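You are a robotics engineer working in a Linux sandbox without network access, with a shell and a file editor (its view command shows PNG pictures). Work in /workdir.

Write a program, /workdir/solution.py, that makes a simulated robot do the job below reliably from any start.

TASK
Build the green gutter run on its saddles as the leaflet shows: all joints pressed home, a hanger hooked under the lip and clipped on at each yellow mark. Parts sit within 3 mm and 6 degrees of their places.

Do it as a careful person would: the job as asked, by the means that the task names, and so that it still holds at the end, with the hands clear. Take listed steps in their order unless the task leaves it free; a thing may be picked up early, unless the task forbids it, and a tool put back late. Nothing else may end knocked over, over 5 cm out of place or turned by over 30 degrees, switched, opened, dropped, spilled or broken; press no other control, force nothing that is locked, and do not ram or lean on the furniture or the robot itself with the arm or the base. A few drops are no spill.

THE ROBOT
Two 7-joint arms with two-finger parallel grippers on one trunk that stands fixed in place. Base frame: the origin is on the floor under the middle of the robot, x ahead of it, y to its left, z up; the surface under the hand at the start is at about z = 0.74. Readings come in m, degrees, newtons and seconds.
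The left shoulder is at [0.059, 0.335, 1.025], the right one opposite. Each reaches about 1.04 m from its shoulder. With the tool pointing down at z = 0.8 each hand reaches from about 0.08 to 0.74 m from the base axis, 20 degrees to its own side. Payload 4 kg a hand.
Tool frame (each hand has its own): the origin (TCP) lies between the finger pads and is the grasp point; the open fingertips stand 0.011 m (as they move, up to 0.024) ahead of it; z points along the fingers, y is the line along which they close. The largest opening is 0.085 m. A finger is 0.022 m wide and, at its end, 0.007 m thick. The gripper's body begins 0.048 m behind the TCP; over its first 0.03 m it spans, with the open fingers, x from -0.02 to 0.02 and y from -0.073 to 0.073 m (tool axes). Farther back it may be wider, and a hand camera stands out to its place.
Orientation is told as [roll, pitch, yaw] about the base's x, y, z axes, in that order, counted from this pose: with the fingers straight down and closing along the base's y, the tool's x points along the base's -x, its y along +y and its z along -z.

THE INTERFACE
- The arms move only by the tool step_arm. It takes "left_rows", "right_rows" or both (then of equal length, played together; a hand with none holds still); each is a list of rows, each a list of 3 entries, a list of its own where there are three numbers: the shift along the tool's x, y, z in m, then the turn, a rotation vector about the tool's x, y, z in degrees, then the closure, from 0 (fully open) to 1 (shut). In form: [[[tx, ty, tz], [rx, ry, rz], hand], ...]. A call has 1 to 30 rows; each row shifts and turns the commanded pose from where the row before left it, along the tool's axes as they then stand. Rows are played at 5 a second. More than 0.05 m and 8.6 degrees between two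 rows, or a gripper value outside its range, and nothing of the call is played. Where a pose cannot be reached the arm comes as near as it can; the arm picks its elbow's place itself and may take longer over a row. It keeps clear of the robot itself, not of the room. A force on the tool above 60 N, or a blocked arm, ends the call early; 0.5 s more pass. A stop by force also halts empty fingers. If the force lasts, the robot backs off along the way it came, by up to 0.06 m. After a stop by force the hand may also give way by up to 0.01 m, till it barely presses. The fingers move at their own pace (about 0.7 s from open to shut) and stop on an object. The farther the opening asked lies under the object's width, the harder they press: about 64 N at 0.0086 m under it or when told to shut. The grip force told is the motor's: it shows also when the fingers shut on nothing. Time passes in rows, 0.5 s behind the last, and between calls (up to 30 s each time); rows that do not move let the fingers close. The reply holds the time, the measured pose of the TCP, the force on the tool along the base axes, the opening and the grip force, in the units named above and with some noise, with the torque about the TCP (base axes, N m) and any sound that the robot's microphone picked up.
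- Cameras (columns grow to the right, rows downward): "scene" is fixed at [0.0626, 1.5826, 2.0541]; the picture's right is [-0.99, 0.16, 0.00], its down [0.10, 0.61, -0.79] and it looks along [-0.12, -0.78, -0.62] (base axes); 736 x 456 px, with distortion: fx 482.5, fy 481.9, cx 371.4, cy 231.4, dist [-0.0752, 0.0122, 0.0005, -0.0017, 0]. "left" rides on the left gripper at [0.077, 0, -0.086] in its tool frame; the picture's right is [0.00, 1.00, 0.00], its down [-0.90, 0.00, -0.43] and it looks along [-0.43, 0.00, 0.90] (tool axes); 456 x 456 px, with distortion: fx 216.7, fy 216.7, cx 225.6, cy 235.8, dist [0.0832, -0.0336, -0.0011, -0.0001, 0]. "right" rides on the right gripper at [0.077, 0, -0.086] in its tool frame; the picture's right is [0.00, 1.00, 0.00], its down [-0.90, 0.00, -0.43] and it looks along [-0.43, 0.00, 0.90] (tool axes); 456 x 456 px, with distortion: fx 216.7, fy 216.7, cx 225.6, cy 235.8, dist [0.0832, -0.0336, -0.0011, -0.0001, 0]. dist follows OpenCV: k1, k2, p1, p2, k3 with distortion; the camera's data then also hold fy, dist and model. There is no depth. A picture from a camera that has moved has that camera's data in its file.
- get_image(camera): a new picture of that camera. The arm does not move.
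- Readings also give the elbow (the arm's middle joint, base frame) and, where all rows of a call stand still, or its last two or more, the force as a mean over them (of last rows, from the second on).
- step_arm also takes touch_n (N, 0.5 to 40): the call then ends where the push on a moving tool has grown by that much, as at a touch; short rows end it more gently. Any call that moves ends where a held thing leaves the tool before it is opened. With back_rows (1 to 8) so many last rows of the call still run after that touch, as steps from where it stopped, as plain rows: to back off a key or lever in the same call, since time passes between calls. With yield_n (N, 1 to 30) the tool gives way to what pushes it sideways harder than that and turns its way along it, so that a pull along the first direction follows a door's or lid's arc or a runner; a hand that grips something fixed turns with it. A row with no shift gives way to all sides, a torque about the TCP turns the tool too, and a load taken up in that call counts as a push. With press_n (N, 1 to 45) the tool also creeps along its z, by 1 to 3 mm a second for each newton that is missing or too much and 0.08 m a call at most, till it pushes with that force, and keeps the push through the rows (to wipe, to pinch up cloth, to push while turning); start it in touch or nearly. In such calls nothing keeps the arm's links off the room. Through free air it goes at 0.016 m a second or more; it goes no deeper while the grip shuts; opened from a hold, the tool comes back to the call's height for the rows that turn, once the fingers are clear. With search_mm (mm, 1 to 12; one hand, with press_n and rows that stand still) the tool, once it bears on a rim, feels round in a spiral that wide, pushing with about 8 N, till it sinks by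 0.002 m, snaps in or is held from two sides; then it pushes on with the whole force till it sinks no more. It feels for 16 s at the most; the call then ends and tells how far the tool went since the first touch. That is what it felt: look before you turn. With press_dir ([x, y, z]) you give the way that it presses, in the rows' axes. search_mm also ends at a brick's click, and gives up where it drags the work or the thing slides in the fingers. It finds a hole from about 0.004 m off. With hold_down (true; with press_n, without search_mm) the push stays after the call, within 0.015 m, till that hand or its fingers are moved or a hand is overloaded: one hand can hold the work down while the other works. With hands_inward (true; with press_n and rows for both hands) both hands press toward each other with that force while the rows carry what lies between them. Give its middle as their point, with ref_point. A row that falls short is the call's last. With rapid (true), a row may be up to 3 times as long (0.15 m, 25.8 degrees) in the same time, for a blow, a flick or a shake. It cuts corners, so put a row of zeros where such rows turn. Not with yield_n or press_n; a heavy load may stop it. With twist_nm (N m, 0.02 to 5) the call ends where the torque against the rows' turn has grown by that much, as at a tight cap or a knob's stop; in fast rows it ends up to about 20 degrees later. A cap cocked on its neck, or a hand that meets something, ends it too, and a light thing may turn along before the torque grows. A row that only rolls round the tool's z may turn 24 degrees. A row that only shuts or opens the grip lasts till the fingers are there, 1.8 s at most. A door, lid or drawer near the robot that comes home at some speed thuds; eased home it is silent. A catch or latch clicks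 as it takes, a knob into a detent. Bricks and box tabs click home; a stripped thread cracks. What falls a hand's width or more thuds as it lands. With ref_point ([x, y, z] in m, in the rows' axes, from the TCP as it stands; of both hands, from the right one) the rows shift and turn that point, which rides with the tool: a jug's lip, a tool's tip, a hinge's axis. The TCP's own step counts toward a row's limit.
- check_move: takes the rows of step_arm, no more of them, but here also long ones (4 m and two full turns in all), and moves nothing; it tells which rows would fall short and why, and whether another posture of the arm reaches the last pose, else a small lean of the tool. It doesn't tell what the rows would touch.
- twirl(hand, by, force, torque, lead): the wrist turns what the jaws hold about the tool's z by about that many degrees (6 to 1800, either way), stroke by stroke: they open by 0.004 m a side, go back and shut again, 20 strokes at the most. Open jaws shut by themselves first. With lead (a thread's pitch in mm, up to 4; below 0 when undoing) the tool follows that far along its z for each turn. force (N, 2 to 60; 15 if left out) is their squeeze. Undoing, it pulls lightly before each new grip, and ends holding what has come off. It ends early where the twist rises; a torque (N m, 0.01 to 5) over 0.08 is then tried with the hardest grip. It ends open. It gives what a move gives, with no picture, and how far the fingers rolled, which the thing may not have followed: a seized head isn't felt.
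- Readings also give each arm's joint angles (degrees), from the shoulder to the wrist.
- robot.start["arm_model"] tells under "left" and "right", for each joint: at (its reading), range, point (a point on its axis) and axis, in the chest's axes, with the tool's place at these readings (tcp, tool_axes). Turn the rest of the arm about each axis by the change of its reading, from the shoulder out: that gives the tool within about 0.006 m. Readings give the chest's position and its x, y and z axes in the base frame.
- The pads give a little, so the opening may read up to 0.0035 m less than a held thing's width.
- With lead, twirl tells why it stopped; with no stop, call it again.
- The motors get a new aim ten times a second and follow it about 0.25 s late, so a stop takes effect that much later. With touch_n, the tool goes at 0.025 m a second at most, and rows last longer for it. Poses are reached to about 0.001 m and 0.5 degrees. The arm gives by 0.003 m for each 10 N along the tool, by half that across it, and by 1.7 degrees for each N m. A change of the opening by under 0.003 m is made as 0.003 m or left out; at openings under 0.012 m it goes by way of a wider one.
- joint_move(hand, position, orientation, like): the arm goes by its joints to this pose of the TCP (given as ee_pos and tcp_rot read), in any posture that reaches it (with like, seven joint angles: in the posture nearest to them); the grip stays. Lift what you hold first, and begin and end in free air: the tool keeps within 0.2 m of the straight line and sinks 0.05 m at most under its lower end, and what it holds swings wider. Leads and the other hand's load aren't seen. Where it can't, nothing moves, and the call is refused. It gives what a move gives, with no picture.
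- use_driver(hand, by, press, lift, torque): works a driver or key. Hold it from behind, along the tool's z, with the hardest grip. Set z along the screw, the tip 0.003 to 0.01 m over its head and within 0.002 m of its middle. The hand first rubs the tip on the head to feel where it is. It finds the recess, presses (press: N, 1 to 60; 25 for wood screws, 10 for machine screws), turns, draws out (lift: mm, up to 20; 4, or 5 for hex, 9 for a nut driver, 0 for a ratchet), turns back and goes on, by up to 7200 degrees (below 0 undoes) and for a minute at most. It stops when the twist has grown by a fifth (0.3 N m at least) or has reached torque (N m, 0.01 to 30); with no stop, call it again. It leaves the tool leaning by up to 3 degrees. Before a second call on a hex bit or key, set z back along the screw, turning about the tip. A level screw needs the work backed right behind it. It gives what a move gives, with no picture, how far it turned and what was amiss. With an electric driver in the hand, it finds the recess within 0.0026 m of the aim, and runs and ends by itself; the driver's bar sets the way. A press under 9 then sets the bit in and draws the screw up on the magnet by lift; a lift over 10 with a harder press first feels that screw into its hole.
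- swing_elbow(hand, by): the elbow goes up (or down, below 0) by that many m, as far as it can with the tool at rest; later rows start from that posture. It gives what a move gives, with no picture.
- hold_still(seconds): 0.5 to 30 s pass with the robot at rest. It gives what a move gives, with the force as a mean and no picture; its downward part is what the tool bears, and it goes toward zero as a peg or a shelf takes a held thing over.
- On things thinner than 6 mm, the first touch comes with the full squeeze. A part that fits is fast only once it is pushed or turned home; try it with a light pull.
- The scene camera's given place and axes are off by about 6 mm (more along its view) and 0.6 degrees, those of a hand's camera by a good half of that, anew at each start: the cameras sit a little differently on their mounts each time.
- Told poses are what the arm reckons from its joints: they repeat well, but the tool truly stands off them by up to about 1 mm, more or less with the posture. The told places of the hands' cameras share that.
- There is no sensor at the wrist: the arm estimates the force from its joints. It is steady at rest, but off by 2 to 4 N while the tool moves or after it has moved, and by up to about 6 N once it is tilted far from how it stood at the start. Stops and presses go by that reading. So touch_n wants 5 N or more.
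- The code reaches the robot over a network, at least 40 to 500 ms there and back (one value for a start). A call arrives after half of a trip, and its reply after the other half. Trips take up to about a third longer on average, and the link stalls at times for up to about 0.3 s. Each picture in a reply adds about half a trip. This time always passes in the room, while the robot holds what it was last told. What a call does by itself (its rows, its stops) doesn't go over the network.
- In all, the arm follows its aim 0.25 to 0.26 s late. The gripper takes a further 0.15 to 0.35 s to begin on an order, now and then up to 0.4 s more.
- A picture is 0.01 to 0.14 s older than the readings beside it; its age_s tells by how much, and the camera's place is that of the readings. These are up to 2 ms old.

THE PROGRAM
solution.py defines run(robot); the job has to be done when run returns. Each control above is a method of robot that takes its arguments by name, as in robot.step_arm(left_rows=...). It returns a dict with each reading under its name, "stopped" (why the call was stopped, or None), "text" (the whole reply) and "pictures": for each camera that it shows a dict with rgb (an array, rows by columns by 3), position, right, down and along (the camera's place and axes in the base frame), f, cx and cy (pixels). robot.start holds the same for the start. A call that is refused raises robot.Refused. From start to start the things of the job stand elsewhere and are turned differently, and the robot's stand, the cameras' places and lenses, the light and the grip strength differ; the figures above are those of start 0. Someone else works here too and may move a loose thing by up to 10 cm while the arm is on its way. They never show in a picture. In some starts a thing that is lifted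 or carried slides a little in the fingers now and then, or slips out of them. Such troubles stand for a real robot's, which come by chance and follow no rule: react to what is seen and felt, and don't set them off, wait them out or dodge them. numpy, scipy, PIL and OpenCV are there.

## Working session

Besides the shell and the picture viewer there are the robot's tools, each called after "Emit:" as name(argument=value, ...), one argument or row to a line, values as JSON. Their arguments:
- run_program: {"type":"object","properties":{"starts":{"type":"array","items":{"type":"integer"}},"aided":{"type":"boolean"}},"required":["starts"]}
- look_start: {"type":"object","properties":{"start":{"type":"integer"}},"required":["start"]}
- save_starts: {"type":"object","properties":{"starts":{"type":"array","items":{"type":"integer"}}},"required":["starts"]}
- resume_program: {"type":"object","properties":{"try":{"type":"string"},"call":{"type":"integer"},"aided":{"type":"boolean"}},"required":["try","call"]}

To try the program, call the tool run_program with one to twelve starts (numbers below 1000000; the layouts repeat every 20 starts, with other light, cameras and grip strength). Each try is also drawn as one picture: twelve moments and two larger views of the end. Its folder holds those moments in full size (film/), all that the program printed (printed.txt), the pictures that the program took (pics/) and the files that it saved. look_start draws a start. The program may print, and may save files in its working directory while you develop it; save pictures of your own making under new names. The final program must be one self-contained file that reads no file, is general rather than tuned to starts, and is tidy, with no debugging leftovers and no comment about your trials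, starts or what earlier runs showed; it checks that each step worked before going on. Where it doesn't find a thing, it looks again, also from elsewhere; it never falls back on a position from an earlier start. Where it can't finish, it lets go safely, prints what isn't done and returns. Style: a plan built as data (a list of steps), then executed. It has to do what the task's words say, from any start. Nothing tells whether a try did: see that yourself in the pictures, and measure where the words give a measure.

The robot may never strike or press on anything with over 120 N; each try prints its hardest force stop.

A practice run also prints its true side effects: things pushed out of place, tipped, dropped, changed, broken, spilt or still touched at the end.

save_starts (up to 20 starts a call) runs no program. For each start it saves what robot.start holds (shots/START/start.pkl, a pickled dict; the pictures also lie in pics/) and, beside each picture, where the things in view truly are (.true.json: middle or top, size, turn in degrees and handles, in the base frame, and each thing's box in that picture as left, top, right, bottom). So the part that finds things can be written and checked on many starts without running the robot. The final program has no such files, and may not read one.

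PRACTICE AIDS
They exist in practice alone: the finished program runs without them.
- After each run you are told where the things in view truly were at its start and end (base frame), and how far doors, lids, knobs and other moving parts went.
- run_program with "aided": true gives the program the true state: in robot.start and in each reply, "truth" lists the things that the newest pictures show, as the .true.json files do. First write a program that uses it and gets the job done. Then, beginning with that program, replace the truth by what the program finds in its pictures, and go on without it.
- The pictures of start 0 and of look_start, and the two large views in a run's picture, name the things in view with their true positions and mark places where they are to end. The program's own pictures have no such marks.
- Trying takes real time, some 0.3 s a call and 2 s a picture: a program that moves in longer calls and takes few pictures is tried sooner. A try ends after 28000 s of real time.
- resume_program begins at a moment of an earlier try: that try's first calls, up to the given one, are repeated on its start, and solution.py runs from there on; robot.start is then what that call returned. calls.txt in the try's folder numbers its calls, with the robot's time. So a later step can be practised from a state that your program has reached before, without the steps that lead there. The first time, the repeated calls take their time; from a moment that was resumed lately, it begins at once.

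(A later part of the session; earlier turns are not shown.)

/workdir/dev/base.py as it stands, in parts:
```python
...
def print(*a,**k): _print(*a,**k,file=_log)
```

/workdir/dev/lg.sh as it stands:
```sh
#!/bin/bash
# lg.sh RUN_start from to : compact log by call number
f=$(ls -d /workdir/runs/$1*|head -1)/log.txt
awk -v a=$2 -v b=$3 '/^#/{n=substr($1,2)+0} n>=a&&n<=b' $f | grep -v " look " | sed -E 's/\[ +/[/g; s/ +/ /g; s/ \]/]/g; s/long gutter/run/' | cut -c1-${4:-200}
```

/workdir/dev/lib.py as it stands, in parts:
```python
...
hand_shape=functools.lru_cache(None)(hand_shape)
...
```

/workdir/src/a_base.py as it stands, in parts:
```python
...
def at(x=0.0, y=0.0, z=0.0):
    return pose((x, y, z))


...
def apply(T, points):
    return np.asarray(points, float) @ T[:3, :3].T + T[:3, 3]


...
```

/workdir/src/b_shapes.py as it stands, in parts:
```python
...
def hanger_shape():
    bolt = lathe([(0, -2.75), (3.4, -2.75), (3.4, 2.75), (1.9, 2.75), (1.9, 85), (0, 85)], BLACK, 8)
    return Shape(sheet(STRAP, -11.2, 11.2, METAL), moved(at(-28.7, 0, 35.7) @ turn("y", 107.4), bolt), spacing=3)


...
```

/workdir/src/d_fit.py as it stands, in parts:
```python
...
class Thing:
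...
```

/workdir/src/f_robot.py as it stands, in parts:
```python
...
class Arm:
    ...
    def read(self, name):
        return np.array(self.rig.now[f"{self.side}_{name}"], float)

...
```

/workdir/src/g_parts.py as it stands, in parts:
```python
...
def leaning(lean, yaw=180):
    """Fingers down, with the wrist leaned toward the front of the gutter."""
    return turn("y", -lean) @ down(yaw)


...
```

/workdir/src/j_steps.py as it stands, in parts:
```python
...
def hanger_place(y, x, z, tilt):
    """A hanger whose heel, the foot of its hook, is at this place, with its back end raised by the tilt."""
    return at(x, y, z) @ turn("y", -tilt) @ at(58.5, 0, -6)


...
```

```bash
cd /workdir; cat src/c_camera.py src/d_fit.py
```

```text
# ---------------------------------------------------------------- pictures

TONES = np.array([[1 / 3, 1, -0.5], [1 / 3, 0, 1], [1 / 3, -1, -0.5]], np.float32)  # light, warm, green
WOOD_TONE = vec(0, 0.5, 0.05)


def sample(image, uv):
    """The image's values at these pixel positions."""
    flat = uv.reshape(-1, 2).astype(np.float32)
    grid = np.resize(flat, (len(flat) // 1000 + 1, 1000, 2))
    values = cv2.remap(image, grid, None, cv2.INTER_LINEAR, borderMode=cv2.BORDER_REPLICATE)
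    return values.reshape(-1, *image.shape[2:])[:len(flat)].reshape(uv.shape[:-1] + image.shape[2:])


class Camera:
    """What has been learnt of a hand's camera: its error on the mount, and how it shows the board's wood."""

    def __init__(self):
        self.error = np.zeros(6)
        self.wood = None


class View:
    """One picture, with the things that were close to the lens when it was taken."""

    def __init__(self, picture, camera, near=()):
        self.camera, self.near = camera, list(near)
        self.rgb = np.asarray(picture["rgb"], np.float32)
        axes = Rot.from_matrix(np.column_stack([picture[name] for name in ("right", "down", "along")]))
        self.told = pose(1000 * np.array(picture["position"]), axes.as_matrix())
        self.lens = np.array([[picture["f"], 0, picture["cx"]],
                              [0, picture.get("fy", picture["f"]), picture["cy"]], [0, 0, 1]], float)
        self.dist = np.array(picture.get("dist", np.zeros(5)), float)
        self.raw_tones = np.log(cv2.GaussianBlur(self.rgb, (0, 0), 0.6) + 6) @ TONES
        self.blue = np.log(cv2.GaussianBlur(self.rgb[..., 2], (0, 0), 0.6) + 6)  # wood is dark in it, wire light
        if camera.wood is None:
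            camera.wood = self.wood_tone()

    @property
    def T(self):
        return self.told @ screw(self.camera.error)

    @property
    def tones(self):
        return self.raw_tones - self.camera.wood.astype(np.float32)

    def wood_tone(self):
        tones, tone = self.raw_tones.reshape(-1, 3), WOOD_TONE
        tones = tones[tones[:, 0] > 4.2]
        for reach in (0.25, 0.15, 0.1, 0.1):
            like = tones[np.hypot(tones[:, 1] - tone[1], 2 * (tones[:, 2] - tone[2])) < reach]
            if len(like) < 500:
                return WOOD_TONE + (5, 0, 0)
            tone = np.median(like, axis=0)
        return tone

    def pixels(self, points):
        seen = apply(inv(self.T), points)
        x, y = np.moveaxis(seen[..., :2] / np.maximum(seen[..., 2:], 1e-3), -1, 0)
        k1, k2, p1, p2, k3 = self.dist
        r2 = np.minimum(x * x + y * y, 2.6)
        gain = 1 + r2 * (k1 + r2 * (k2 + r2 * k3))
        u = x * gain + 2 * p1 * x * y + p2 * (r2 + 2 * x * x)
        v = y * gain + 2 * p2 * x * y + p1 * (r2 + 2 * y * y)
        return np.stack([u, v], -1) * self.lens.diagonal()[:2] + self.lens[:2, 2]

    def rays(self, uv):
        flat = cv2.undistortPointsIter(uv.reshape(-1, 1, 2).astype(float), self.lens, self.dist,
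                                       None, None, (3, 20, 1e-6)).reshape(-1, 2)
        return np.c_[flat, np.ones(len(flat))] @ self.T[:3, :3].T

    def on_level(self, uv, z):
        eye, rays = self.T[:3, 3], self.rays(uv)
        return eye + rays * (z - eye[2]) / rays[:, 2:]

    def shows(self, uv, margin=0):
        return np.all((uv >= margin) & (uv <= vec(*self.rgb.shape[1::-1]) - 1 - margin), axis=-1)


def grain_map(view, grid):
    """The wood's grain as seen on a level grid of points, and where it is seen well."""
    uv = view.pixels(grid)
    tones = sample(view.tones, uv)
    smooth = cv2.GaussianBlur(tones, (0, 0), 1.2)
    steep = unit(view.T[:3, 3] - grid)[..., 2] > 0.6
    wood = view.shows(uv, 2) & steep & (np.hypot(smooth[..., 1], 2 * smooth[..., 2]) < 0.2) & (smooth[..., 0] > -0.7)
    return smooth[..., 0] - cv2.GaussianBlur(tones[..., 0], (0, 0), 3.5), wood.astype(np.uint8)


def best_shift(patch, area):
    """Where the patch lies in the area, from its middle, and a weight that tells in which directions that is sure."""
    fit = cv2.matchTemplate(area, patch, cv2.TM_CCOEFF_NORMED).astype(float)
    i, j = np.unravel_index(fit.argmax(), fit.shape)
    if fit[i, j] < 0.7 or min(i, j) == 0 or max(i, j) == len(fit) - 1:
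        return None
    q = fit[i - 1:i + 2, j - 1:j + 2]
    mixed = (q[2, 2] + q[0, 0] - q[2, 0] - q[0, 2]) / 4
    bend = -np.array([[q[2, 1] + q[0, 1] - 2 * q[1, 1], mixed], [mixed, q[1, 2] + q[1, 0] - 2 * q[1, 1]]])
    if np.linalg.eigvalsh(bend)[0] < 1e-3:
        return None
    slope = vec(q[2, 1] - q[0, 1], q[1, 2] - q[1, 0]) / 2
    return vec(i, j) - len(fit) // 2 + np.linalg.solve(bend, slope), np.linalg.cholesky(bend / np.trace(bend)).T


def calibrate(camera, views, grid, level):
    """Finds the camera's error on its mount by making the board's grain agree between views.

    Returns the height of the board's top."""
    half = 12
    for reach in (9, 3, 2):
        grid[..., 2] = level
        maps, wide = [grain_map(view, grid) for view in views], half + reach
        clear = [cv2.erode(wood, np.ones((2 * half + 9,) * 2), borderValue=0) for _, wood in maps]
        pairs = []
        for a in range(len(views)):
            for b in range(a):
                for i, j in 10 * np.argwhere((clear[a] & clear[b])[wide:-wide:10, wide:-wide:10]) + wide:
                    found = best_shift(maps[a][0][i - half:i + half + 1, j - half:j + half + 1],
                                       maps[b][0][i - wide:i + wide + 1, j - wide:j + wide + 1])
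                    if found:
                        moved = grid[i, j] + found[0] @ (grid[[1, 0], [0, 1]] - grid[0, 0])
                        pairs.append(((a, b), (views[a].pixels(grid[i, j]), views[b].pixels(moved)), found[1]))
        if len(pairs) < 40:
            raise Trouble("the board's grain is not seen well enough to calibrate a camera")
        owner, uv, weight = (np.array(column) for column in zip(*pairs))
        axes = unit(grid[[1, 0], [0, 1]] - grid[0, 0])

        def misfit(x):
            camera.error, places = x[:6], np.zeros((len(pairs), 2, 3))
            for k in np.unique(owner):
                places[owner == k] = views[k].on_level(uv[owner == k], x[6])
            gaps = (places[:, 0] - places[:, 1]) @ axes.T
            return np.r_[np.einsum("nij,nj->ni", weight, gaps).ravel(), x[:3] * 0.03, x[3:6] * 15]

        x = least_squares(misfit, np.r_[camera.error, level], loss="cauchy", f_scale=reach / 8, x_scale="jac").x
        camera.error, level = x[:6], x[6]
    return level


# ---------------------------------------------------------------- fitting shapes to pictures

# Usual tone of each stuff next to the board's wood (light, warm, green), and its spread.
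TONE = np.array([(-0.1, 0, 0), (-0.75, -0.5, 0.21), (-0.48, -0.5, -0.08), (0.25, -0.46, -0.06), (-0.1, -0.33, -0.05),
                 (0.2, -0.42, -0.06), (-1.1, -0.42, -0.06), (0, -0.15, 0.08), (-1.15, -0.46, -0.07), (-0.15, -0.43, -0.06)])
SPREAD = np.array([(0.3, 0.06, 0.015), (0.4, 0.2, 0.05), (0.25, 0.07, 0.015), (0.3, 0.07, 0.015), (0.3, 0.1, 0.02),
                   (0.35, 0.06, 0.015), (0.35, 0.1, 0.03), (0.3, 0.1, 0.03), (0.25, 0.08, 0.02), (1.0, 0.1, 0.03)])


class Thing:
    def __init__(self, name, shape, T=None):
        self.name, self.shape, self.T = name, shape, T

    @property
    def middle(self):
        return apply(self.T, self.shape.middle)


def cast(eye, rays, things):
    """The stuff that each ray meets first, at which multiple of its length, and the number of that thing."""
    rays = rays.astype(np.float32)
    stuff, depth, owner = np.full(len(rays), ELSE), np.full(len(rays), np.inf, np.float32), np.full(len(rays), -1)
    for number, thing in enumerate(things):
        shape, back = thing.shape, inv(thing.T)
        corners, local = shape.faces - apply(back, eye), (rays @ back[:3, :3].T).astype(np.float32)
        low, high = (f(corners, axis=(0, 1)) / (local + 1e-9) for f in (np.min, np.max))
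        near = np.flatnonzero(np.maximum(low, high).min(axis=1) >= np.minimum(low, high).max(axis=1).clip(0) - 1e-3)
        if not len(near):
            continue
        height = np.einsum("ij,ij->i", corners[:, 0], shape.normals)
        walls = unit(np.cross(corners, np.roll(corners, -1, axis=1))) * np.sign(height)[:, None, None]
        inside = np.ones((len(near), len(corners)), bool)
        for side in range(4):
            inside &= local[near] @ walls[:, side].T.astype(np.float32) >= -1e-4
        ray, face = np.nonzero(inside & (np.abs(height) > 1e-3))
        ray = near[ray]
        far = height[face] / np.einsum("ij,ij->i", local[ray], shape.normals[face])
        far[shape.stuff[face, 0] == WOOD] *= 1.015  # what lies flat on wood is seen in front of it
        order = np.argsort(-far)
        order = order[(far[order] > 0.05) & (far[order] < depth[ray[order]])]
        ray, face = ray[order], face[order]
        depth[ray], owner[ray], stuff[ray] = far[order], number, shape.stuff[face, (height[face] > 0).astype(int)]
    return stuff, depth, owner


class Outline:
    """The points of a thing's edges that a view should show, with the stuff on either side of each."""

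    def __init__(self, view, thing, others):
        self.view = view
        scene, eye = [thing, *others, *view.near], view.T[:3, 3]
        points, tangents = apply(thing.T, thing.shape.edge), thing.shape.tangent @ thing.T[:3, :3].T
        uv = view.pixels(points)
        along = view.pixels(points + 0.5 * tangents) - uv
        kept = np.flatnonzero(view.shows(uv, 5) & (np.linalg.norm(along, axis=1) > 0.08))
        rays = points[kept] - eye
        aside = unit(np.cross(rays, tangents[kept])) * np.linalg.norm(rays, axis=1)[:, None] / view.lens[0, 0]
        stuff, depth, owner = (np.reshape(a, (2, -1)) for a in cast(eye, np.r_[rays - 0.1 * aside, rays + 0.1 * aside], scene))
        a, b = stuff
        sharp = np.linalg.norm((TONE[b] - TONE[a]) / np.hypot(SPREAD[a], SPREAD[b]), axis=1) > 1.3
        good = sharp & (depth.min(axis=0) > 0.99) & (owner == 0).any(axis=0)
        kept, rays, aside, stuff = kept[good], rays[good], aside[good], stuff[:, good]
        wide = cast(eye, np.r_[rays - 2 * aside, rays + 2 * aside], scene)[0].reshape(2, -1)
        good = (wide == stuff).all(axis=0)
        self.index = kept = kept[good]
        self.points, self.stuff = points[kept], stuff[:, good]
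        normals = unit(along[kept]) @ np.array([[0, 1], [-1, 0]])
        toward = view.pixels(points[kept] + aside[good]) - uv[kept]
        self.normals = normals * np.sign(np.sum(normals * toward, axis=1))[:, None]

    def match(self, move, reach):
        """Looks across each edge for the step between its two stuffs: where it is, and how clear (0 to 1)."""
        uv = self.view.pixels(apply(move, self.points))
        steps = np.arange(-2 * reach - 4, 2 * reach + 5) / 2
        a, b = self.stuff
        gap = TONE[b] - TONE[a]
        axis = gap / (SPREAD[a] ** 2 + SPREAD[b] ** 2)
        axis /= np.sum(axis * gap, axis=1)[:, None]
        tones = sample(self.view.tones, uv[:, None] + steps[:, None] * self.normals[:, None])
        level = np.einsum("nsk,nk->ns", tones - TONE[a][:, None], axis).clip(-0.3, 1.3)
        rise = (level[:, 8:] + level[:, 6:-2] - level[:, 2:-6] - level[:, :-8]) / 2
        best = np.argmax(rise * (1 - 0.3 * (steps[4:-4] / reach) ** 2), axis=1)
        clear = rise[np.arange(len(best)), best].clip(0, 1)
        uv = uv + steps[4 + best, None] * self.normals
        colours = sample(self.view.rgb, uv[:, None] + np.linspace(-2, 2, 9)[:, None] * self.normals[:, None])
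        change = colours[:, -1] - colours[:, 0]
        share = np.einsum("nsk,nk->ns", colours - colours[:, :1], change) / (np.sum(change ** 2, axis=1)[:, None] + 1)
        finer = 2 - (share.clip(0, 1).sum(axis=1) - 0.5) / 2
        return uv + finer.clip(-1, 1)[:, None] * self.normals, clear


class Rings:
    """The points of a cage's wire rings that a view should show. They serve in place of its outline."""

    def __init__(self, view, thing, others):
        self.view, eye, a = view, view.T[:3, 3], np.linspace(0, 2 * np.pi, 48, endpoint=False)
        points, ahead = (apply(thing.T, [(r * np.cos(b), r * np.sin(b), z) for r, z in thing.shape.rings for b in a + by])
                         for by in (0, 0.01))
        uv = view.pixels(points)
        kept = view.shows(uv, 5) & (cast(eye, points - eye, [*others, *view.near])[1] > 0.99)
        self.points, self.normals = points[kept], unit(view.pixels(ahead) - uv)[kept] @ np.array([[0, 1], [-1, 0]])

    def match(self, move, reach):
        """Looks across each ring for a thin light line: where it is, and how clear (0 to 1)."""
        uv, steps = self.view.pixels(apply(move, self.points)), np.arange(-4 * reach - 10, 4 * reach + 11) / 4
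        across = uv[:, None] + steps[:, None] * self.normals[:, None]
        level = sum(sample(self.view.blue, across + by * self.normals[:, None, ::-1] * (1, -1)) for by in (-1.5, 0, 1.5)) / 3
        ridge = level[:, 10:-10] - 0.7 * np.maximum(level[:, 20:], level[:, :-20]) - 0.3 * np.minimum(level[:, 20:], level[:, :-20])
        best = np.argmax(ridge * (1 - 0.3 * (steps[10:-10] / reach) ** 2), axis=1)
        return uv + steps[10 + best, None] * self.normals, (ridge[np.arange(len(best)), best] / 0.15).clip(0, 1)


def fit(things, views, others, slack, frame=None, reaches=(6, 3, 2), doubt=0):
    """Moves things, as one, until their edges agree with the views; returns the share of edges that then do.

    slack tells how far they may be from where they were thought to be: along and about the frame's axes.
    doubt is a number of edge points that count as disagreeing, so that a few good ones prove nothing."""
    frame = pose(things[0].middle) if frame is None else frame
    slack, x = np.r_[slack[:3], np.radians(slack[3:])], np.zeros(6)
    scene = [*things, *(other for other in others if other not in things)]
    for reach in reaches:
        outlines = [(Rings if thing.shape.rings else Outline)(view, thing, [other for other in scene if other is not thing])
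                    for view in views for thing in things]
        outlines, undo = [o for o in outlines if len(o.points)], inv(frame @ screw(x))
        if not outlines:
            return 0.0
        for _ in range(2):
            found = [o.match(frame @ screw(x) @ undo, reach) for o in outlines]
            clear = np.concatenate([c for _, c in found])

            def gaps(six):
                move = frame @ screw(six) @ undo
                return np.concatenate([np.sum((o.view.pixels(apply(move, o.points)) - uv) * o.normals, axis=1)
                                       for o, (uv, _) in zip(outlines, found)])

            gap = gaps(x)
            slope = np.column_stack([(gaps(x + 1e-4 * e) - gap) / 1e-4 for e in np.eye(6)])
            step = np.zeros(6)
            for spread in np.geomspace(reach, reach / 3, 5):
                weight = 0.3 * (clear - 0.2).clip(0) / (1 + ((gap + slope @ step) / spread) ** 2) ** 2
                step = -np.linalg.solve(slope.T * weight @ slope + np.diag(slack ** -2),
                                        slope.T @ (weight * gap) + x / slack ** 2)
            x, gap = x + step, gap + slope @ step
        for thing in things:
            thing.T = frame @ screw(x) @ undo @ thing.T
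    fit.n = len(gap)  # DEV
    across, agree = unit(slope[:, :3]), (clear > 0.4) & (np.abs(gap) < 1.2)
    shares = eigh(across.T * agree @ across + 0.5 * np.eye(3), across.T @ across + (2 + doubt) * np.eye(3), eigvals_only=True)
    return float(shares[:2].mean())


def best_fit(things, starts, views, others, slack, enough=0.7, **how):
    """Fits from several starting poses and keeps the best."""
    tried = []
    for start in starts:
        for thing, T in zip(things, start):
            thing.T = T
        tried.append((fit(things, views, others, slack, **how), [thing.T for thing in things]))
        if tried[-1][0] > enough:
            break
    best_fit.all = [round(a, 2) for a, _ in tried]  # DEV
    agree, poses = max(tried, key=lambda entry: entry[0])
    for thing, T in zip(things, poses):
        thing.T = T
    return agree


def yellow_marks(gutter, views, others):
    """Where along a gutter the marks on the inside of its back wall are."""
    ys = np.arange(gutter.shape.cloud[:, 1].min() + 5, gutter.shape.cloud[:, 1].max() - 5, 0.5)
    wall = apply(gutter.T, [[(GUTTER[2][0], y, z) for z in (20, 30, 40, 50)] for y in ys])
    total, count = np.zeros((2, len(ys)))
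    for view in views:
        eye, uv = view.T[:3, 3], view.pixels(wall)
        stuff, depth, _ = cast(eye, wall.reshape(-1, 3) - eye, [gutter, *others, *view.near])
        weight = view.shows(uv, 3) & ((stuff == GREY) & (depth > 0.99)).reshape(uv.shape[:2])
        weight = weight * ((unit(wall - eye) @ gutter.T[:3, 0]) > 0.15)
        total += np.sum(weight * sample(view.tones, uv)[..., 1], axis=1)
        count += weight.sum(axis=1)
    warm = total / count.clip(1)
    warm = np.where(count > 1, warm - np.median(warm[count > 1] if count.max() > 1 else 0), 0)
    runs, number = label(warm > 0.12)
    return [float(np.average(ys[runs == k], weights=warm[runs == k] - 0.12)) for k in range(1, number + 1)
            if 5 < np.sum(runs == k) < 24 and warm[runs == k].max() > 0.22]


def edge_field(view):
    """The strength and direction of the edge at each pixel, whichever of its sides is the lighter."""
    image = cv2.GaussianBlur(view.raw_tones * np.float32((1, 1, 2)), (0, 0), 0.8)
    slope = cv2.Sobel(image, -1, 1, 0) / 16 + 1j * cv2.Sobel(image, -1, 0, 1) / 8
    doubled = np.sum(slope ** 2, axis=-1)
    doubled = doubled / (np.abs(doubled) ** 0.75 + 0.03 ** 1.5)
    return np.float32(np.dstack([doubled.real, doubled.imag]))


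class Likeness:
    """How a part looked in the hand when it was gripped. Later pictures show how it has moved in the fingers."""

    def __init__(self, view, part):
        eye, (rows, columns) = view.T[:3, 3], view.rgb.shape[:2]
        rays = 100 * view.rays(np.stack(np.meshgrid(np.arange(columns), np.arange(rows)), -1))
        _, depth, owner = (a.reshape(rows, columns) for a in cast(eye, rays, [part, *view.near]))
        depth = cv2.erode(np.where(owner == 0, depth, 9), np.ones((7, 7)))
        clear = (depth < 9) & (cv2.dilate(np.uint8(owner > 0), np.ones((13, 13))) == 0)
        edges = edge_field(view)[clear]
        kept = np.argsort(-np.linalg.norm(edges, axis=1))[:2500]
        self.points = apply(inv(part.T), eye + rays[clear.ravel()][kept] * depth[clear][kept, None])
        self.edges = edges[kept]

    def follow(self, view, part, tool):
        """Moves the part between the pads to where it matches the view; returns how well it then does."""
        field, points = edge_field(view), apply(inv(tool) @ part.T, self.points)
        fall = unit(-tool[2, [0, 2]])

        def move(x):
            slide = x[0] * fall + x[1] * vec(fall[1], -fall[0])
            return at(slide[0], 0, slide[1]) @ turn("y", x[2])

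        def match(x):
            edges = sample(field, view.pixels(apply(tool @ move(x), points)))
            return np.sum(edges * self.edges) / np.linalg.norm(edges) / np.linalg.norm(self.edges)

        start = max((vec(slide, 0, 0) for slide in np.arange(-2, 16, 0.5)), key=match)
        best = minimize(lambda x: 0.02 * np.hypot(x[1], x[2]) - match(x), start, method="Nelder-Mead",
                        options={"initial_simplex": start + 0.7 * np.tri(4, 3, -1), "xatol": 0.05}).x
        part.T = tool @ move(best) @ inv(tool) @ part.T
        Likeness.info = best, 0  # DEV
        return match(best)
```

```bash
cd /workdir; cat src/e_search.py; cat dev/lib.py; cat dev/hang.py; ls dev runs | head -120
```

```text
# ---------------------------------------------------------------- searching

KINDS = ((WIRE,), (GREEN,), (GREY,), (METAL, WIRE, WHITE), (BLACK, HAND))  # stuffs that look alike
KIND = np.array([next((k for k, kind in enumerate(KINDS) if stuff in kind), -1) for stuff in range(len(TONE))])


class Search:
    """A box of cells, each with how much the views agree that it holds each kind of stuff.

    What the known things hide or account for is left out."""

    def __init__(self, views, known, low, high, cell=3.5):
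        self.views, self.known, self.low, self.cell = views, list(known), low, cell
        cells = np.stack(np.meshgrid(*(np.arange(a, b, cell) for a, b in zip(low, high)), indexing="ij"), -1)
        total, count = np.zeros((*cells.shape[:3], len(KINDS)), np.float32), np.zeros(cells.shape[:3], np.float32)
        for view in views:
            eye, (rows, columns) = view.T[:3, 3], view.rgb.shape[:2]
            rays = unit(view.rays(np.stack(np.meshgrid(np.arange(1, columns, 3), np.arange(1, rows, 3)), -1)))
            stuff, depth, _ = (a.reshape((rows + 1) // 3, -1) for a in cast(eye, 100 * rays, [*known, *view.near]))
            odds = (1 + np.sum(((view.tones[:, :, None] - TONE) / SPREAD) ** 2, axis=-1) / 5) ** -4 / SPREAD.prod(axis=1)
            like = np.stack([odds[..., kind].sum(axis=-1) / odds.sum(axis=-1) for kind in KINDS], -1)
            lines = cv2.morphologyEx(view.blue, cv2.MORPH_TOPHAT, np.ones((5, 5)))
            like[..., KIND[WIRE]] = (cv2.medianBlur(cv2.GaussianBlur(lines, (0, 0), 1.5), 5) / 0.08 - 0.5).clip(0, 1)
            told = cv2.dilate(np.float32(np.dstack([np.isin(stuff, kind) for kind in KINDS])), np.ones((3, 3)))
            like = np.float32(like * (1 - cv2.resize(told, (columns, rows))))
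            uv = view.pixels(cells)
            seen = view.shows(uv) & (np.linalg.norm(cells - eye, axis=-1) < 6 + sample(100 * depth.clip(0, 20), uv / 3))
            total[seen] += sample(like, uv[seen])
            count += seen
        mean = np.moveaxis(total, -1, 0) / np.maximum(count, min(len(views), 2))
        field = [level - 0.8 * cv2.GaussianBlur(level, (0, 0), 15 / cell) for level in np.ascontiguousarray(mean ** 1.5)]
        self.field = np.pad(field, ((0, 0), (1, 1), (1, 1), (1, 1)), constant_values=-0.1)

    def guesses(self, shape, level, count=8):
        """The likeliest poses of a shape: upright on this level, or with no level, turned any way."""
        rng, field, upright = np.random.default_rng(0), self.field, level is not None
        picked = rng.permutation(len(shape.cloud))[:400]
        cloud = np.float32(shape.cloud[picked] - shape.middle)
        normals, kinds = shape.normals[shape.cloud_face[picked]], KIND[shape.stuff[shape.cloud_face[picked]]]

        def scores(turns, places, n):
            matrices, places = np.float32(turns.as_matrix()), np.float32((places - self.low) / self.cell + 1.5)
            out = []
            for part in np.array_split(np.arange(len(places)), len(places) // 2000 + 1):
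                cells = (matrices[part] @ (cloud[:n].T / self.cell) + places[part, :, None]).astype(int)
                upper = np.where(matrices[part, 2] @ normals[:n].T > 0.2, kinds[:n, 0], kinds[:n, 1])
                index = np.ravel_multi_index((upper, *cells.swapaxes(0, 1)), field.shape, mode="clip")
                out.append(field.take(index).mean(axis=1))
            return np.concatenate(out)

        n = 150000 if upright else 600000
        odds = field[np.bincount(kinds[:, 1]).argmax()].clip(0).ravel().astype(float) ** 2 + 1e-12
        spots = np.column_stack(np.unravel_index(rng.choice(len(odds), n, p=odds / odds.sum()), field.shape[1:]))
        turns = Rot.from_euler("z", rng.uniform(0, 7, (n, 1))) if upright else Rot.from_quat(rng.normal(size=(n, 4)))
        places = self.low + (spots - 1) * self.cell - turns.apply(cloud[rng.integers(len(cloud), size=n)])
        if upright:
            places[:, 2] = level + shape.middle[2] - shape.cloud[:, 2].min()
        best = np.argsort(-scores(turns, places, 80))[:300]
        turns, places, parent = turns[best], places[best], np.repeat(np.arange(300), 16)
        for size in (10, 7, 5, 4, 3, 2, 1.5, 1):
            tries = rng.normal(size=(len(parent), 6)) * size * ((1, 1, 0, 0, 0, 0.015) if upright else (1, 1, 1, 0.03, 0.03, 0.03))
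            tries[::16] = 0
            turns, places = Rot.from_rotvec(tries[:, 3:]) * turns[parent], places[parent] + tries[:, :3]
            score = scores(turns, places, 400).reshape(300, 16)
            best = score.argmax(axis=1) + 16 * np.arange(300)
            turns, places, score = turns[best], places[best], score.max(axis=1)
        found = []
        for k in np.argsort(-score):
            T = pose(places[k], turns[k].as_matrix()) @ at(*-shape.middle)
            for guess in (T, T @ at(*shape.middle) @ turn("z", 180) @ at(*-shape.middle)):
                if len(found) < count and all(shape.gap(guess, other) > 15 for other in found):
                    found.append(guess)
        return found

    def find(self, things, level=None):
        """Puts the first thing, and the others at the same pose, where they agree best with the views."""
        slack = vec(8, 8, 8, 12, 12, 12) if level is None else vec(6, 6, 1.5, 0.7, 0.7, 8)
        starts = [[guess] * len(things) for guess in self.guesses(things[0].shape, level)]
        return best_fit(things, starts, self.views, self.known, slack, reaches=(9, 5, 3, 2), doubt=6)

    def strike_out(self, thing):
        """Takes a thing that has been found out of the search."""
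        self.known.append(thing)
        cells = np.unique(((apply(thing.T, thing.shape.cloud) - self.low) / self.cell + 1.5).astype(int), axis=0)
        for step in np.ndindex(5, 5, 5):
            x, y, z = (cells + step - 2).clip(0, np.array(self.field.shape[1:]) - 1).T
            self.field[:, x, y, z] = self.field[:, x, y, z].clip(None, 0)

import glob,pickle,time,sys,os
os.chdir('/workdir')
for _f in sorted(glob.glob('/workdir/src/[a-y]_*.py')): exec(compile(open(_f).read(),_f,'exec'),globals())
np.set_printoptions(suppress=True,precision=2,linewidth=170)
def truth(T,name): return [t for t in T if name in t['name']]
def tile(ims,cols,out='/workdir/pics/m.png'):
    h=max(i.shape[0] for i in ims);w=max(i.shape[1] for i in ims);rows=(len(ims)+cols-1)//cols
    M=np.zeros((h*rows,w*cols,3),np.uint8)
    for k,i in enumerate(ims): M[k//cols*h:k//cols*h+i.shape[0],k%cols*w:k%cols*w+i.shape[1]]=i
    cv2.imwrite(out,M)
import functools
hand_shape=functools.lru_cache(None)(hand_shape)
def shapes(): return dict(long=gutter_shape(LONG,HOLE),short=gutter_shape(SHORT),joiner=joiner_shape(),lcap=cap_shape(-1),rcap=cap_shape(1),hanger=hanger_shape(),outlet=outlet_shape(),strainer=strainer_shape(),board=board_shape())
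def true_things(T,S):
    out=[]
    for t in T:
        n=t['name']; c=np.array(t['centre'])*1000; yaw=t.get('yaw',0)
        if 'long' in n: out.append(Thing('long',S['long'],pose(c)@turn('z',yaw+90)@at(0,0,-45)))
        elif 'short' in n: out.append(Thing('short',S['short'],pose(c)@turn('z',yaw)@at(0,0,-45)))
        elif 'joiner' in n: out.append(Thing('joiner',S['joiner'],pose(c)@turn('z',yaw)@at(0,0,-43)))
        elif 'left-hand' in n: out.append(Thing('lcap',S['lcap'],pose(c)@at(0,7,-43)))
        elif 'right-hand' in n: out.append(Thing('rcap',S['rcap'],pose(c)@at(0,-7,-43)))
        elif 'hanger' in n: out.append(Thing('hanger',S['hanger'],pose(c)@turn('z',yaw+90)@at(0,0,-21)))
        elif 'outlet' in n: out.append(Thing('outlet',S['outlet'],pose(c)@at(0,0,-16.5)))
        elif 'strainer' in n: out.append(Thing('strainer',S['strainer'],pose(c)@at(0,0,-37.5)))
    return out
def handthings(hands): return [Thing('hand',hand_shape(round(w)),pose(p,R)) for p,R,w in hands]
def load_survey(f,S):
    d=pickle.load(open(f,'rb')); G=d['G']; cf=f.replace('.pkl','_cal.pkl')
    cams=pickle.load(open(cf,'rb')) if os.path.exists(cf) else {}
    views=[]; out={}
    for side in ('left','right'):
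        cam=Camera(); vs=[View(v['pic'],cam,handthings(v['hands'])) for v in d['views'] if v['side']==side]
        if side in cams: cam.error,z=cams[side]
        else:
            xs,ys=np.meshgrid(np.arange(-245,105.),np.arange(-545,345.),indexing='ij'); grid=np.stack([xs+G[0],ys+G[1],0*xs],-1)
            z=calibrate(cam,vs[1:],grid,752.)
        out[side]=(cam.error,z); cam.level=z
        for i,v in enumerate(vs): v.side=side; v.tag=f'{side[0]}{i}'
        views+=vs
    pickle.dump(out,open(cf,'wb'))
    T=list(d['start'])
    for v in d['views']:
        for t in v['truth'] or []:
            if not any(t['name']==u['name'] and t['centre']==u['centre'] for u in T): T.append(t)
    th=true_things(T,S); th.append(Thing('board',S['board'],at(round(G[0]/10)*10,G[1],788)))
    return views,th,G
PAL=np.array([(60,140,200),(0,160,0),(130,110,110),(255,200,200),(255,0,255),(255,255,255),(0,0,0),(0,255,255),(0,0,160),(70,70,70)],np.uint8)
def render(view,things,step=1):
    u,v=np.meshgrid(np.arange(0,456,step),np.arange(0,456,step)); rays=view.rays(np.stack([u,v],-1))*100
    st=np.concatenate([cast(view.T[:3,3],r,things+view.near)[0] for r in np.array_split(rays,20)])
    return st.reshape(u.shape)
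def overlay(view,things,s=2,box=None,match=False,only=None,gain=1.0,edges=()):
    x0,y0,x1,y1=box or (0,0,456,456)
    im=cv2.resize((255*(view.rgb[y0:y1,x0:x1,::-1]/255)**(1/gain)).astype(np.uint8),None,fx=s,fy=s,interpolation=cv2.INTER_CUBIC)
    def dot(uv,c,r=1):
        for p in uv: cv2.circle(im,tuple(np.round(((p-(x0,y0)+0.5)*s-0.5)*8).astype(int)),int(r*8),c,-1,cv2.LINE_AA,3)
    for t in things:
        if only and t.name not in only: continue
        o=Outline(view,t,[x for x in things if x is not t])
        if not len(o.points): continue
        p=view.pixels(o.points)
        if match:
            uv,c=o.match(np.eye(4),2); ok=(c>0.4)&(np.linalg.norm(uv-p,axis=1)<1); dot(p[ok],(0,255,255),0.6); dot(p[~ok],(0,0,255),0.6)
        else: dot(p,(0,0,255),0.6)
    for t in edges: dot(view.pixels(apply(t.T,t.shape.edge)).clip(-50,500),(255,255,0),0.5)
    cv2.putText(im,getattr(view,'tag',''),(4,16),0,0.55,(0,255,255),1)
    return im
def load_close(f,views,side=None):
    d=pickle.load(open(f,'rb')); p=np.array(d['pic']['position'])*1000
    r=d.get('read',{})
    if side is None:
        side=min(('left','right'),key=lambda s:np.linalg.norm(np.array(r[s+'_ee_pos'])*1000-p)) if 'left_ee_pos' in r else None
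    v=View(d['pic'],next(v.camera for v in views if v.side==(side or 'left'))); v.side=side; v.tag=f.split('/')[-1][:-4]; v.truth=d.get('truth')
    E=np.eye(4); E[:3,:3]=np.array([[0,1,0],[-0.9026,0,-0.4305],[-0.4305,0,0.9026]]).T; E[:3,3]=(77,0,-86)
    v.tool=v.told@inv(E); v.near=[Thing('hand',hand_shape(85),v.tool)]
    return v
def around(view,t,pad=12):
    uv=view.pixels(apply(t.T,t.shape.cloud)); a=(uv.min(0)-pad).clip(0,456).astype(int); b=(uv.max(0)+pad).clip(0,456).astype(int); return (a[0],a[1],b[0],b[1])
def zoom(view,th,t,size=600,**k):
    b=around(view,t); s=size/max(b[2]-b[0],b[3]-b[1]); return overlay(view,th,s,b,**k)
SIDE4=dict(h_s0='left',h_s1='left',h_top='left',j_top='right',j_y90='right',j_y90b='right',l_end='right',l_end2='left',l_top='left',lc_top='left',o_s1='left',o_s2='left',rc_in='right',rc_in2='right',rc_out='right',rc_top='right',s_end0='right',s_end1='right',sad_top='right',w_s='left',w_top='left')

# ---- v-files of runs
_SH={}
def SH():
    if not _SH:
        s=shapes(); _SH.update({'board':s['board'],'long gutter':s['long'],'short gutter':s['short'],'joiner':s['joiner'],'hanger':s['hanger'],'outlet':s['outlet'],'strainer':s['strainer'],'left cap':s['lcap'],'right cap':s['rcap']})
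    return _SH
def loadv(run,n):
    f=glob.glob(f'/workdir/runs/{run}*/v{n:03d}.pkl')[0]; d=pickle.load(open(f,'rb')); pic=dict(d['pic']); pic['rgb']=cv2.imdecode(pic['rgb'],1)
    cam=Camera(); cam.error=d['error']; cam.wood=d['wood']
    v=View(pic,cam,[Thing('hand',hand_shape(round(w)),T) for T,w in d['hands']]); v.side=d['side']; v.tag=f'{run}.{n}'; v.truth=d['truth']
    k=0 if v.side=='left' else 1; v.tool=d['hands'][k][0]; v.width=d['hands'][k][1]
    th=[Thing(nm,SH()[nm],T) for nm,T in d['things']]; v.load=None if d['load'][k] is None else th[d['load'][k]]; v.run=[th[i] for i in d['run']]
    return v,th
def tr(v,t):
    N={'long gutter':'long','short gutter':'short','left cap':'left-hand','right cap':'right-hand'}
    c=[u for u in v.truth or [] if N.get(t.name,t.name) in u['name']]
    return min(c,key=lambda u:np.linalg.norm(np.array(u['centre'])*1000-t.middle)) if c else None
import pickle,glob,sys,numpy as np
for run in sys.argv[1:]:
  last={}; G=None; print(run)
  for f in sorted(glob.glob(f'/workdir/runs/{run}*/v*.pkl'),key=lambda f:int(f.split('/v')[-1][:-4])):
    T=pickle.load(open(f,'rb'))['truth'] or []
    g=[t for t in T if 'long' in t['name']]
    if not g: continue
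    G=np.array(g[0]['centre'])*1000-(0,0,45); out=''
    for t in T:
        c=(np.array(t.get('centre',(0,0,0)))*1000-G).round().astype(int)
        if t['name'] in('hidden hanger','clip') and 75<c[2]<90 and c[0]>-5:
            key=(t['name'],round(c[1]/190+0.4)); val=(*c.tolist(),t.get('yaw'),t.get('tilt')) if t['name']!='clip' else (t['now'],int(c[0]),int(c[2]))
            if key not in last or (t['name']!='clip' and abs(val[1]-last[key][1])>=2) or (t['name']=='clip' and val[0]!=last[key][0]): last[key]=val; out+=f' {key}{val}'
    if out: print(f.split('/')[-1],G.round(),out)
dev:
base.py
c1.py
core.py
crop.py
dbg.py
e1.py
e10.py
e11.py
e12.py
e13.py
e14.py
e15.py
e16.py
e17.py
e18.py
e19.py
e2.py
e20.py
e21.py
e22.py
e23.py
e24.py
e25.py
e26.py
e27.py
e28.py
e29.py
e3.py
e30.py
e31.py
e32.py
e33.py
e4.py
e5.py
e6.py
e7.py
e8.py
e9.py
ed.py
fix7.pkl
hang.py
hooks.py
lg.sh
lib.py
m1.py
m2.py
m3.py
mont.py
moves.py
opt.py
plane.py
resurvey.py
src_049
sv.py
t1.py
t2.py
t3.py
t4.py
t5.py
t6.py
t7.py
t8.py
t9.py
vis.py
x1.py

runs:
002_start1
003_start0
004_start7
005_start7
006_start7
007_start7
008_start7
009_start7
010_start7
011_start7
012_start7
013_start7
014_start7
015_start7
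016_start7
017_start7
018_start7
019_start7
020_start7
021_start0
021_start10
021_start11
021_start13
022_start7
023_start7
024_start7
025_start7
026_start7
027_start7
028_start7
029_start7
030_start7
031_start10
031_start11
032_start7
033_start7
034_start7
035_start7
036_start7
037_start7
038_start7
039_start7
040_start7
041_start7
042_start7
043_start7
044_start7
045_start2
045_start21
045_start23
045_start25
045_start7
```

```bash
cd /workdir; cp -r src dev/src_052; dev/lg.sh 051_start24 244 305 190
```

```text
 fit 0.53 n144 strainer [22.8 18.9 19.9] [0.2 -0.9 -0.3] moved[-0.4 -0.6 -1.7] err[0.8 -0.1 -2.1] y142.0 t0
=== press on the left cap (state 244)
--- put_cap ['left cap'] real 503
--- take [] real 503
#245 [421] L[-1.2 19.6 108.8][-0. -19.9 179.7] F[0 -1 0] w85.2 d0.8 
#246 [424] L[-45.4 319. 98.9][-29.9 0. 179.8] F[1 1 2] w85.2 d0.7 
 fit 0.50 n91 left cap [2.3 265.8 10.6] [-1. -0.1 0.3] moved[-0.6 -1.5 0.] err[0.3 -1.2 -1.4] y-180.0 t93
#248 [427] L[2.2 272.7 79.5][-1.1 -19.8 180.8] F[0 0 0] w85.2 d0.7 
#249 [429] L[2.2 272.9 79.8][-1.1 -19.8 180.8] F[0 0 0] w19.6 d0.4 
#250 [430] L[2.8 273.6 77.2][-0.9 -20. 180.2] F[1 1 0] w19.6 d0.6 
#251 [433] L[17.5 272.4 37.9][-0.9 -20.4 180.7] F[0 1 1] w19.6 d0.4 
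#252 [434] L[17.4 272.5 37.8][-0.8 -20.4 180.7] F[0 2 1] w2.4 d0.3 
#253 [436] R[-189.5 -550.8 248.9][0.2 -0.3 180.4] F[1 -1 3] w85.2 d0.5 
#254 [440] R[8.6 -381. 118.7][0. -0. 89.9] F[1 -1 2] w85.2 d0.8 
 fit 0.82 n96 run [2.6 -0.7 43.6] [0. 0. -0.1] moved[-0.2 -0.8 0.] err[0.6 -0.7 -1.4] y-90.0 t0
#256 [443] R[8.7 -381. 24.4][0. -0. 89.9] F[1 -1 3] w85.2 d0.7 
#257 [445] R[8.6 -380.9 -5.9][-0. -0.1 89.9] F[1 -1 2] w85.2 d0.5 
#258 [446] R[9.1 -372.1 -6.][-0. -0.1 89.9] F[1 0 1] w85.2 d0.3 
#259 [448] L[18.3 184.3 67.6][-0.1 -20.8 180.2] F[-1 2 -1] w2.4 d1.0 
 fit 0.45 n58 run [3.2 -0.9 43.6] [0. 0. -0.2] moved[0.6 -0.2 0.] err[1.2 -0.9 -1.4] y-90.0 t0
#261 [450] L[18.3 184.5 66.8][-0.2 -20.3 179.7] F[-2 1 0] w2.4 d0.4 
#262 [452] L[17.9 162.4 66.2][-0.1 -20.3 179.7] F[3 2 1] w2.4 d0.9 
#263 [454] L[18.2 161.4 70.6][0.3 -20.4 179.6] F[2 1 -2] w2.4 d1.4 
--- squeeze ['left cap'] real 557
#264 [455] L[18.1 159.2 71.3][0.3 -20.4 179.7] F[1 2 -1] w2.4 d1.6 R[9.1 -369.6 -6.][0.1 -0.1 90.] F[-1 -3 2] w85.2 d0.8 
#265 [457] L[18.5 159. 71.][0.4 -20.4 179.7] F[1 7 0] w2.4 d5.3 R[9.1 -369.4 -6.][0.2 -0.1 90.2] F[0 -7 2] w85.2 d4.6 
#266 [458] L[18.4 158.7 70.9][0.6 -20.4 179.8] F[2 13 0] w2.4 d9.0 R[9.2 -369.2 -6.1][0.3 -0.1 90.5] F[-1 -11 2] w85.2 d8.4 
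#267 [460] L[18.5 158.4 71.2][0.9 -20.4 179.9] F[1 17 0] w2.4 d12.2 R[9.3 -369.2 -6.1][0.4 -0.1 90.5] F[-1 -15 3] w85.2 d12.0 
#268 [461] L[18.8 158.2 70.8][1.2 -20.3 179.9] F[-1 20 1] w2.4 d15.7 R[9.5 -369.1 -6.][0.6 -0.1 90.5] F[-2 -20 4] w85.2 d15.5 
#269 [463] L[18.7 157.9 70.5][1.5 -20.3 180.] F[0 23 0] w2.8 d19.0 R[9.6 -368.9 -6.1][0.7 -0.1 90.5] F[-2 -24 3] w85.2 d19.0 
#270 [464] L[18.7 157.3 70.9][1.2 -20.2 180.2] F[-1 27 2] w2.8 d22.4 R[9.7 -368.7 -6.1][0.8 -0.1 90.4] F[-2 -28 4] w85.2 d22.8 heard: snap
#271 [466] L[18.6 157.4 70.][0.9 -20.1 179.9] F[1 2 -1] w2.4 d0.9 R[10. -369.2 -5.6][0.7 -0.3 90.6] F[0 -4 0] w85.2 d0.8 
#272 [467] L[18.4 157.8 69.1][0.8 -20.2 179.9] F[2 2 1] w2.4 d0.6 
#273 [469] L[17.5 159.2 68.3][1.5 -20.1 180.1] F[1 2 1] w19.6 d2.3 
#274 [470] R[9.7 -378.4 -5.6][0.6 -0.3 90.5] F[-2 0 1] w85.2 d0.6 
#275 [472] L[18.4 157.4 137.6][1.5 -20.2 180.] F[1 0 0] w20.0 d0.4 R[9.7 -378.6 138.7][0.7 -0.1 90.5] F[0 -2 0] w85.2 d1.4 
=== press on the right cap (state 275)
--- put_cap ['right cap'] real 599
--- take [] real 599
#276 [476] R[-46.4 -515.8 97.2][30.2 -0. 179.8] F[1 0 0] w85.2 d1.3 
 fit 0.69 n86 right cap [3.3 -464. 9.9] [-0.8 -0.1 0.7] moved[0.6 0.8 0.] err[1.3 1. -2.1] y0.0 t90
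#278 [479] R[3.4 -468.3 79.4][-0.7 -20.1 180.9] F[0 1 1] w85.2 d0.9 
#279 [481] R[3.7 -468.5 79.6][-0.6 -20.1 180.9] F[0 1 1] w20.0 d0.4 
#280 [482] R[3.7 -469.7 76.5][-0.6 -20.1 180.9] F[0 0 1] w20.0 d0.7 
#281 [483] R[4.1 -468.6 76.6][-0.2 -20.3 180.8] F[-1 0 1] w20.0 d0.5 
#282 [486] R[18.5 -468.7 37.4][-0.2 -20.3 180.8] F[2 -1 1] w20.0 d0.8 
#283 [487] R[18.4 -469.5 37.4][-0.4 -20.3 180.7] F[2 -2 1] w2.4 d0.3 
--- hold ['left'] real 611
#284 [489] L[18.2 157.1 137.6][1.5 -20.1 180.] F[2 1 2] w85.2 d0.4 
#285 [491] L[18.1 160.1 119.3][-0. 0.1 180.] F[0 1 3] w85.2 d0.5 
 fit 0.21 n279 run [2.7 -4.8 43.6] [0. 0. -0.1] moved[-0.5 -3.8 0.] err[-0.3 -1.8 -1.4] y-90.0 t0
#287 [493] L[18.1 160. 119.6][-0. 0.1 180.] F[0 1 3] w20.4 d0.3 
#288 [494] L[17.8 160. 123.1][0. 0.1 179.5] F[1 1 1] w20.4 d0.5 
#289 [497] L[18.3 160.5 74.6][-0.1 0. 179.8] F[1 0 2] w20.4 d0.4 
#290 [498] L[18.3 160. 74.9][-0.1 -0.1 179.8] F[1 -1 2] w2.4 d0.3 
#291 [500] R[16.4 -377.1 68.2][0.1 -20.5 179.8] F[0 1 -1] w2.4 d1.4 
 fit 0.51 n54 run [3.3 -1.6 43.6] [0. 0. -0.2] moved[0.1 -0.6 -0.] err[1.3 -0.6 -1.4] y-90.0 t0
#293 [502] R[16.3 -378.6 66.4][-0.1 -19.8 179.9] F[0 2 -1] w2.4 d0.7 
#294 [503] R[16.9 -379.3 67.5][0.1 -20.5 179.8] F[1 1 -1] w2.4 d0.9 
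#295 [505] R[16.7 -357.3 67.9][0.2 -20.5 179.9] F[0 0 2] w2.4 d1.1 
#296 [507] R[16.5 -356.5 71.3][0.1 -20.4 179.8] F[0 0 -1] w2.4 d1.2 
--- squeeze ['right cap'] real 657
#297 [508] L[18.3 160.1 74.7][-0.1 -0.1 179.9] F[0 5 0] w2.4 d3.2 R[16.8 -355.6 71.4][-0.3 -20.3 179.8] F[-2 -5 -2] w2.4 d3.4 
#298 [510] L[18.4 160. 74.7][0. 0. 179.9] F[-1 7 0] w2.4 d6.1 R[16.6 -355.6 71.2][-0.4 -20.3 179.6] F[-2 -7 -2] w2.4 d6.4 
#299 [511] L[18.4 159.9 74.6][0.2 0. 180.] F[-1 12 0] w2.4 d10.0 R[16.2 -355.2 71.][-0.7 -20.3 179.5] F[-2 -12 -1] w2.4 d10.0 
#300 [513] L[18.4 159.6 74.6][0.3 0. 180.2] F[-2 15 1] w2.4 d13.3 R[17.3 -354.2 70.9][-0.8 -20.3 179.5] F[-2 -16 -3] w2.4 d12.6 heard: snap
#301 [514] L[18.3 159.8 74.6][-0. 0. 180.] F[-1 1 0] w2.4 d0.2 R[17.8 -354.6 71.][-0.5 -20.3 179.7] F[-2 -2 -2] w2.4 d0.6 
#302 [515] R[17.9 -354.8 69.1][-0.3 -20.3 179.7] F[-2 -3 -1] w2.4 d0.9 
#303 [517] R[17.7 -354.3 69.5][-0.8 -20.3 179.5] F[-1 -1 0] w20.0 d0.7 
#304 [518] L[18.4 160.6 74.9][0.1 0. 180.5] F[0 -1 -1] w20.0 d1.0 
#305 [520] L[18.5 159.8 138.1][0.1 -0.1 180.5] F[1 2 -2] w20.0 d0.6 R[17.2 -355.2 137.7][-0.8 -20.3 179.5] F[1 -2 1] w20.0 d1.0 
=== set the run in its place on the saddles (state 305)
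--- centre_run [] real 687
--- inspect [] real 687
```

View /workdir/start0/pics/000_scene.png

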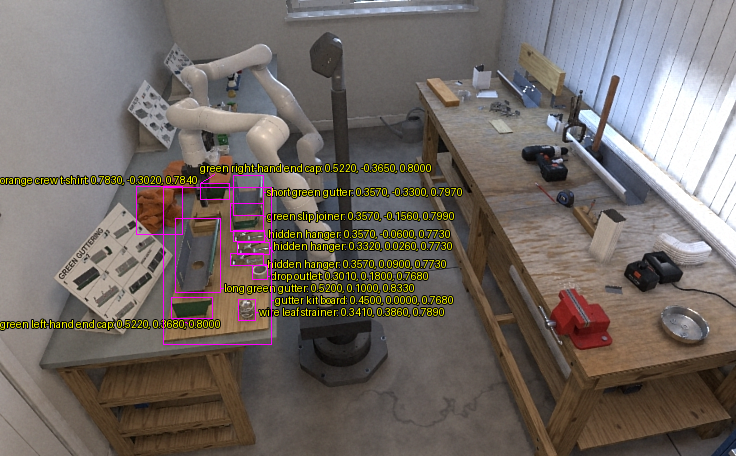

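```bash
cd /workdir; cat > /tmp/c.py <<'E'
exec(open('/workdir/dev/lib.py').read())
H=Thing('h',hanger_shape(),hanger_place(115,-55,67.5,0))
tree=cKDTree(apply(H.T,H.shape.cloud))
for x in (15,30):
  for z in (70,74,77,80):
    for lean in (-10,0,10,20):
        T=at(x,161.2-1,z)@leaning(lean)
        print(x,z,lean,[round(tree.query(apply(T,hand_shape(w).cloud))[0].min(),1) for w in (2,8,12,14,20)])
E
python3 /tmp/c.py
```

```text
15 70 -10 [np.float64(4.2), np.float64(3.0), np.float64(1.6), np.float64(1.5), np.float64(0.7)]
15 70 0 [np.float64(4.9), np.float64(3.3), np.float64(2.2), np.float64(2.2), np.float64(0.2)]
15 70 10 [np.float64(5.1), np.float64(3.5), np.float64(2.5), np.float64(2.5), np.float64(0.7)]
15 70 20 [np.float64(5.2), np.float64(4.0), np.float64(2.5), np.float64(2.0), np.float64(1.3)]
15 74 -10 [np.float64(7.9), np.float64(6.0), np.float64(5.3), np.float64(4.6), np.float64(3.4)]
15 74 0 [np.float64(8.3), np.float64(6.6), np.float64(5.7), np.float64(5.1), np.float64(4.1)]
15 74 10 [np.float64(8.5), np.float64(6.8), np.float64(5.9), np.float64(5.2), np.float64(4.3)]
15 74 20 [np.float64(7.9), np.float64(6.1), np.float64(4.8), np.float64(3.9), np.float64(2.1)]
15 77 -10 [np.float64(10.1), np.float64(8.7), np.float64(7.4), np.float64(6.9), np.float64(5.7)]
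15 77 0 [np.float64(10.6), np.float64(9.2), np.float64(8.0), np.float64(7.5), np.float64(6.2)]
15 77 10 [np.float64(10.9), np.float64(9.4), np.float64(8.2), np.float64(7.8), np.float64(6.3)]
15 77 20 [np.float64(9.8), np.float64(7.8), np.float64(6.4), np.float64(5.9), np.float64(3.5)]
15 80 -10 [np.float64(12.7), np.float64(11.0), np.float64(10.0), np.float64(9.6), np.float64(8.0)]
15 80 0 [np.float64(13.2), np.float64(11.5), np.float64(10.6), np.float64(10.2), np.float64(8.6)]
15 80 10 [np.float64(13.6), np.float64(11.8), np.float64(10.9), np.float64(10.4), np.float64(8.9)]
15 80 20 [np.float64(11.8), np.float64(9.8), np.float64(8.1), np.float64(7.3), np.float64(5.3)]
30 70 -10 [np.float64(6.5), np.float64(4.7), np.float64(3.9), np.float64(3.6), np.float64(1.9)]
30 70 0 [np.float64(4.6), np.float64(3.2), np.float64(2.0), np.float64(2.0), np.float64(0.9)]
30 70 10 [np.float64(2.9), np.float64(2.2), np.float64(0.7), np.float64(0.5), np.float64(0.6)]
30 70 20 [np.float64(2.4), np.float64(1.5), np.float64(1.2), np.float64(1.3), np.float64(0.6)]
30 74 -10 [np.float64(9.7), np.float64(8.3), np.float64(7.0), np.float64(6.5), np.float64(5.3)]
30 74 0 [np.float64(8.1), np.float64(6.3), np.float64(5.5), np.float64(4.9), np.float64(3.8)]
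30 74 10 [np.float64(6.4), np.float64(4.6), np.float64(3.8), np.float64(3.6), np.float64(1.9)]
30 74 20 [np.float64(5.4), np.float64(4.1), np.float64(3.2), np.float64(3.2), np.float64(1.5)]
30 77 -10 [np.float64(12.3), np.float64(10.6), np.float64(9.6), np.float64(9.2), np.float64(7.7)]
30 77 0 [np.float64(10.5), np.float64(9.0), np.float64(7.8), np.float64(7.3), np.float64(6.0)]
30 77 10 [np.float64(8.9), np.float64(7.3), np.float64(6.3), np.float64(5.7), np.float64(4.7)]
30 77 20 [np.float64(7.7), np.float64(5.8), np.float64(5.2), np.float64(4.4), np.float64(3.2)]
30 80 -10 [np.float64(14.9), np.float64(13.2), np.float64(12.3), np.float64(11.7), np.float64(10.4)]
30 80 0 [np.float64(13.1), np.float64(11.4), np.float64(10.4), np.float64(10.0), np.float64(8.5)]
30 80 10 [np.float64(11.4), np.float64(9.8), np.float64(8.7), np.float64(8.3), np.float64(6.9)]
30 80 20 [np.float64(9.7), np.float64(8.2), np.float64(7.0), np.float64(6.5), np.float64(5.2)]
```

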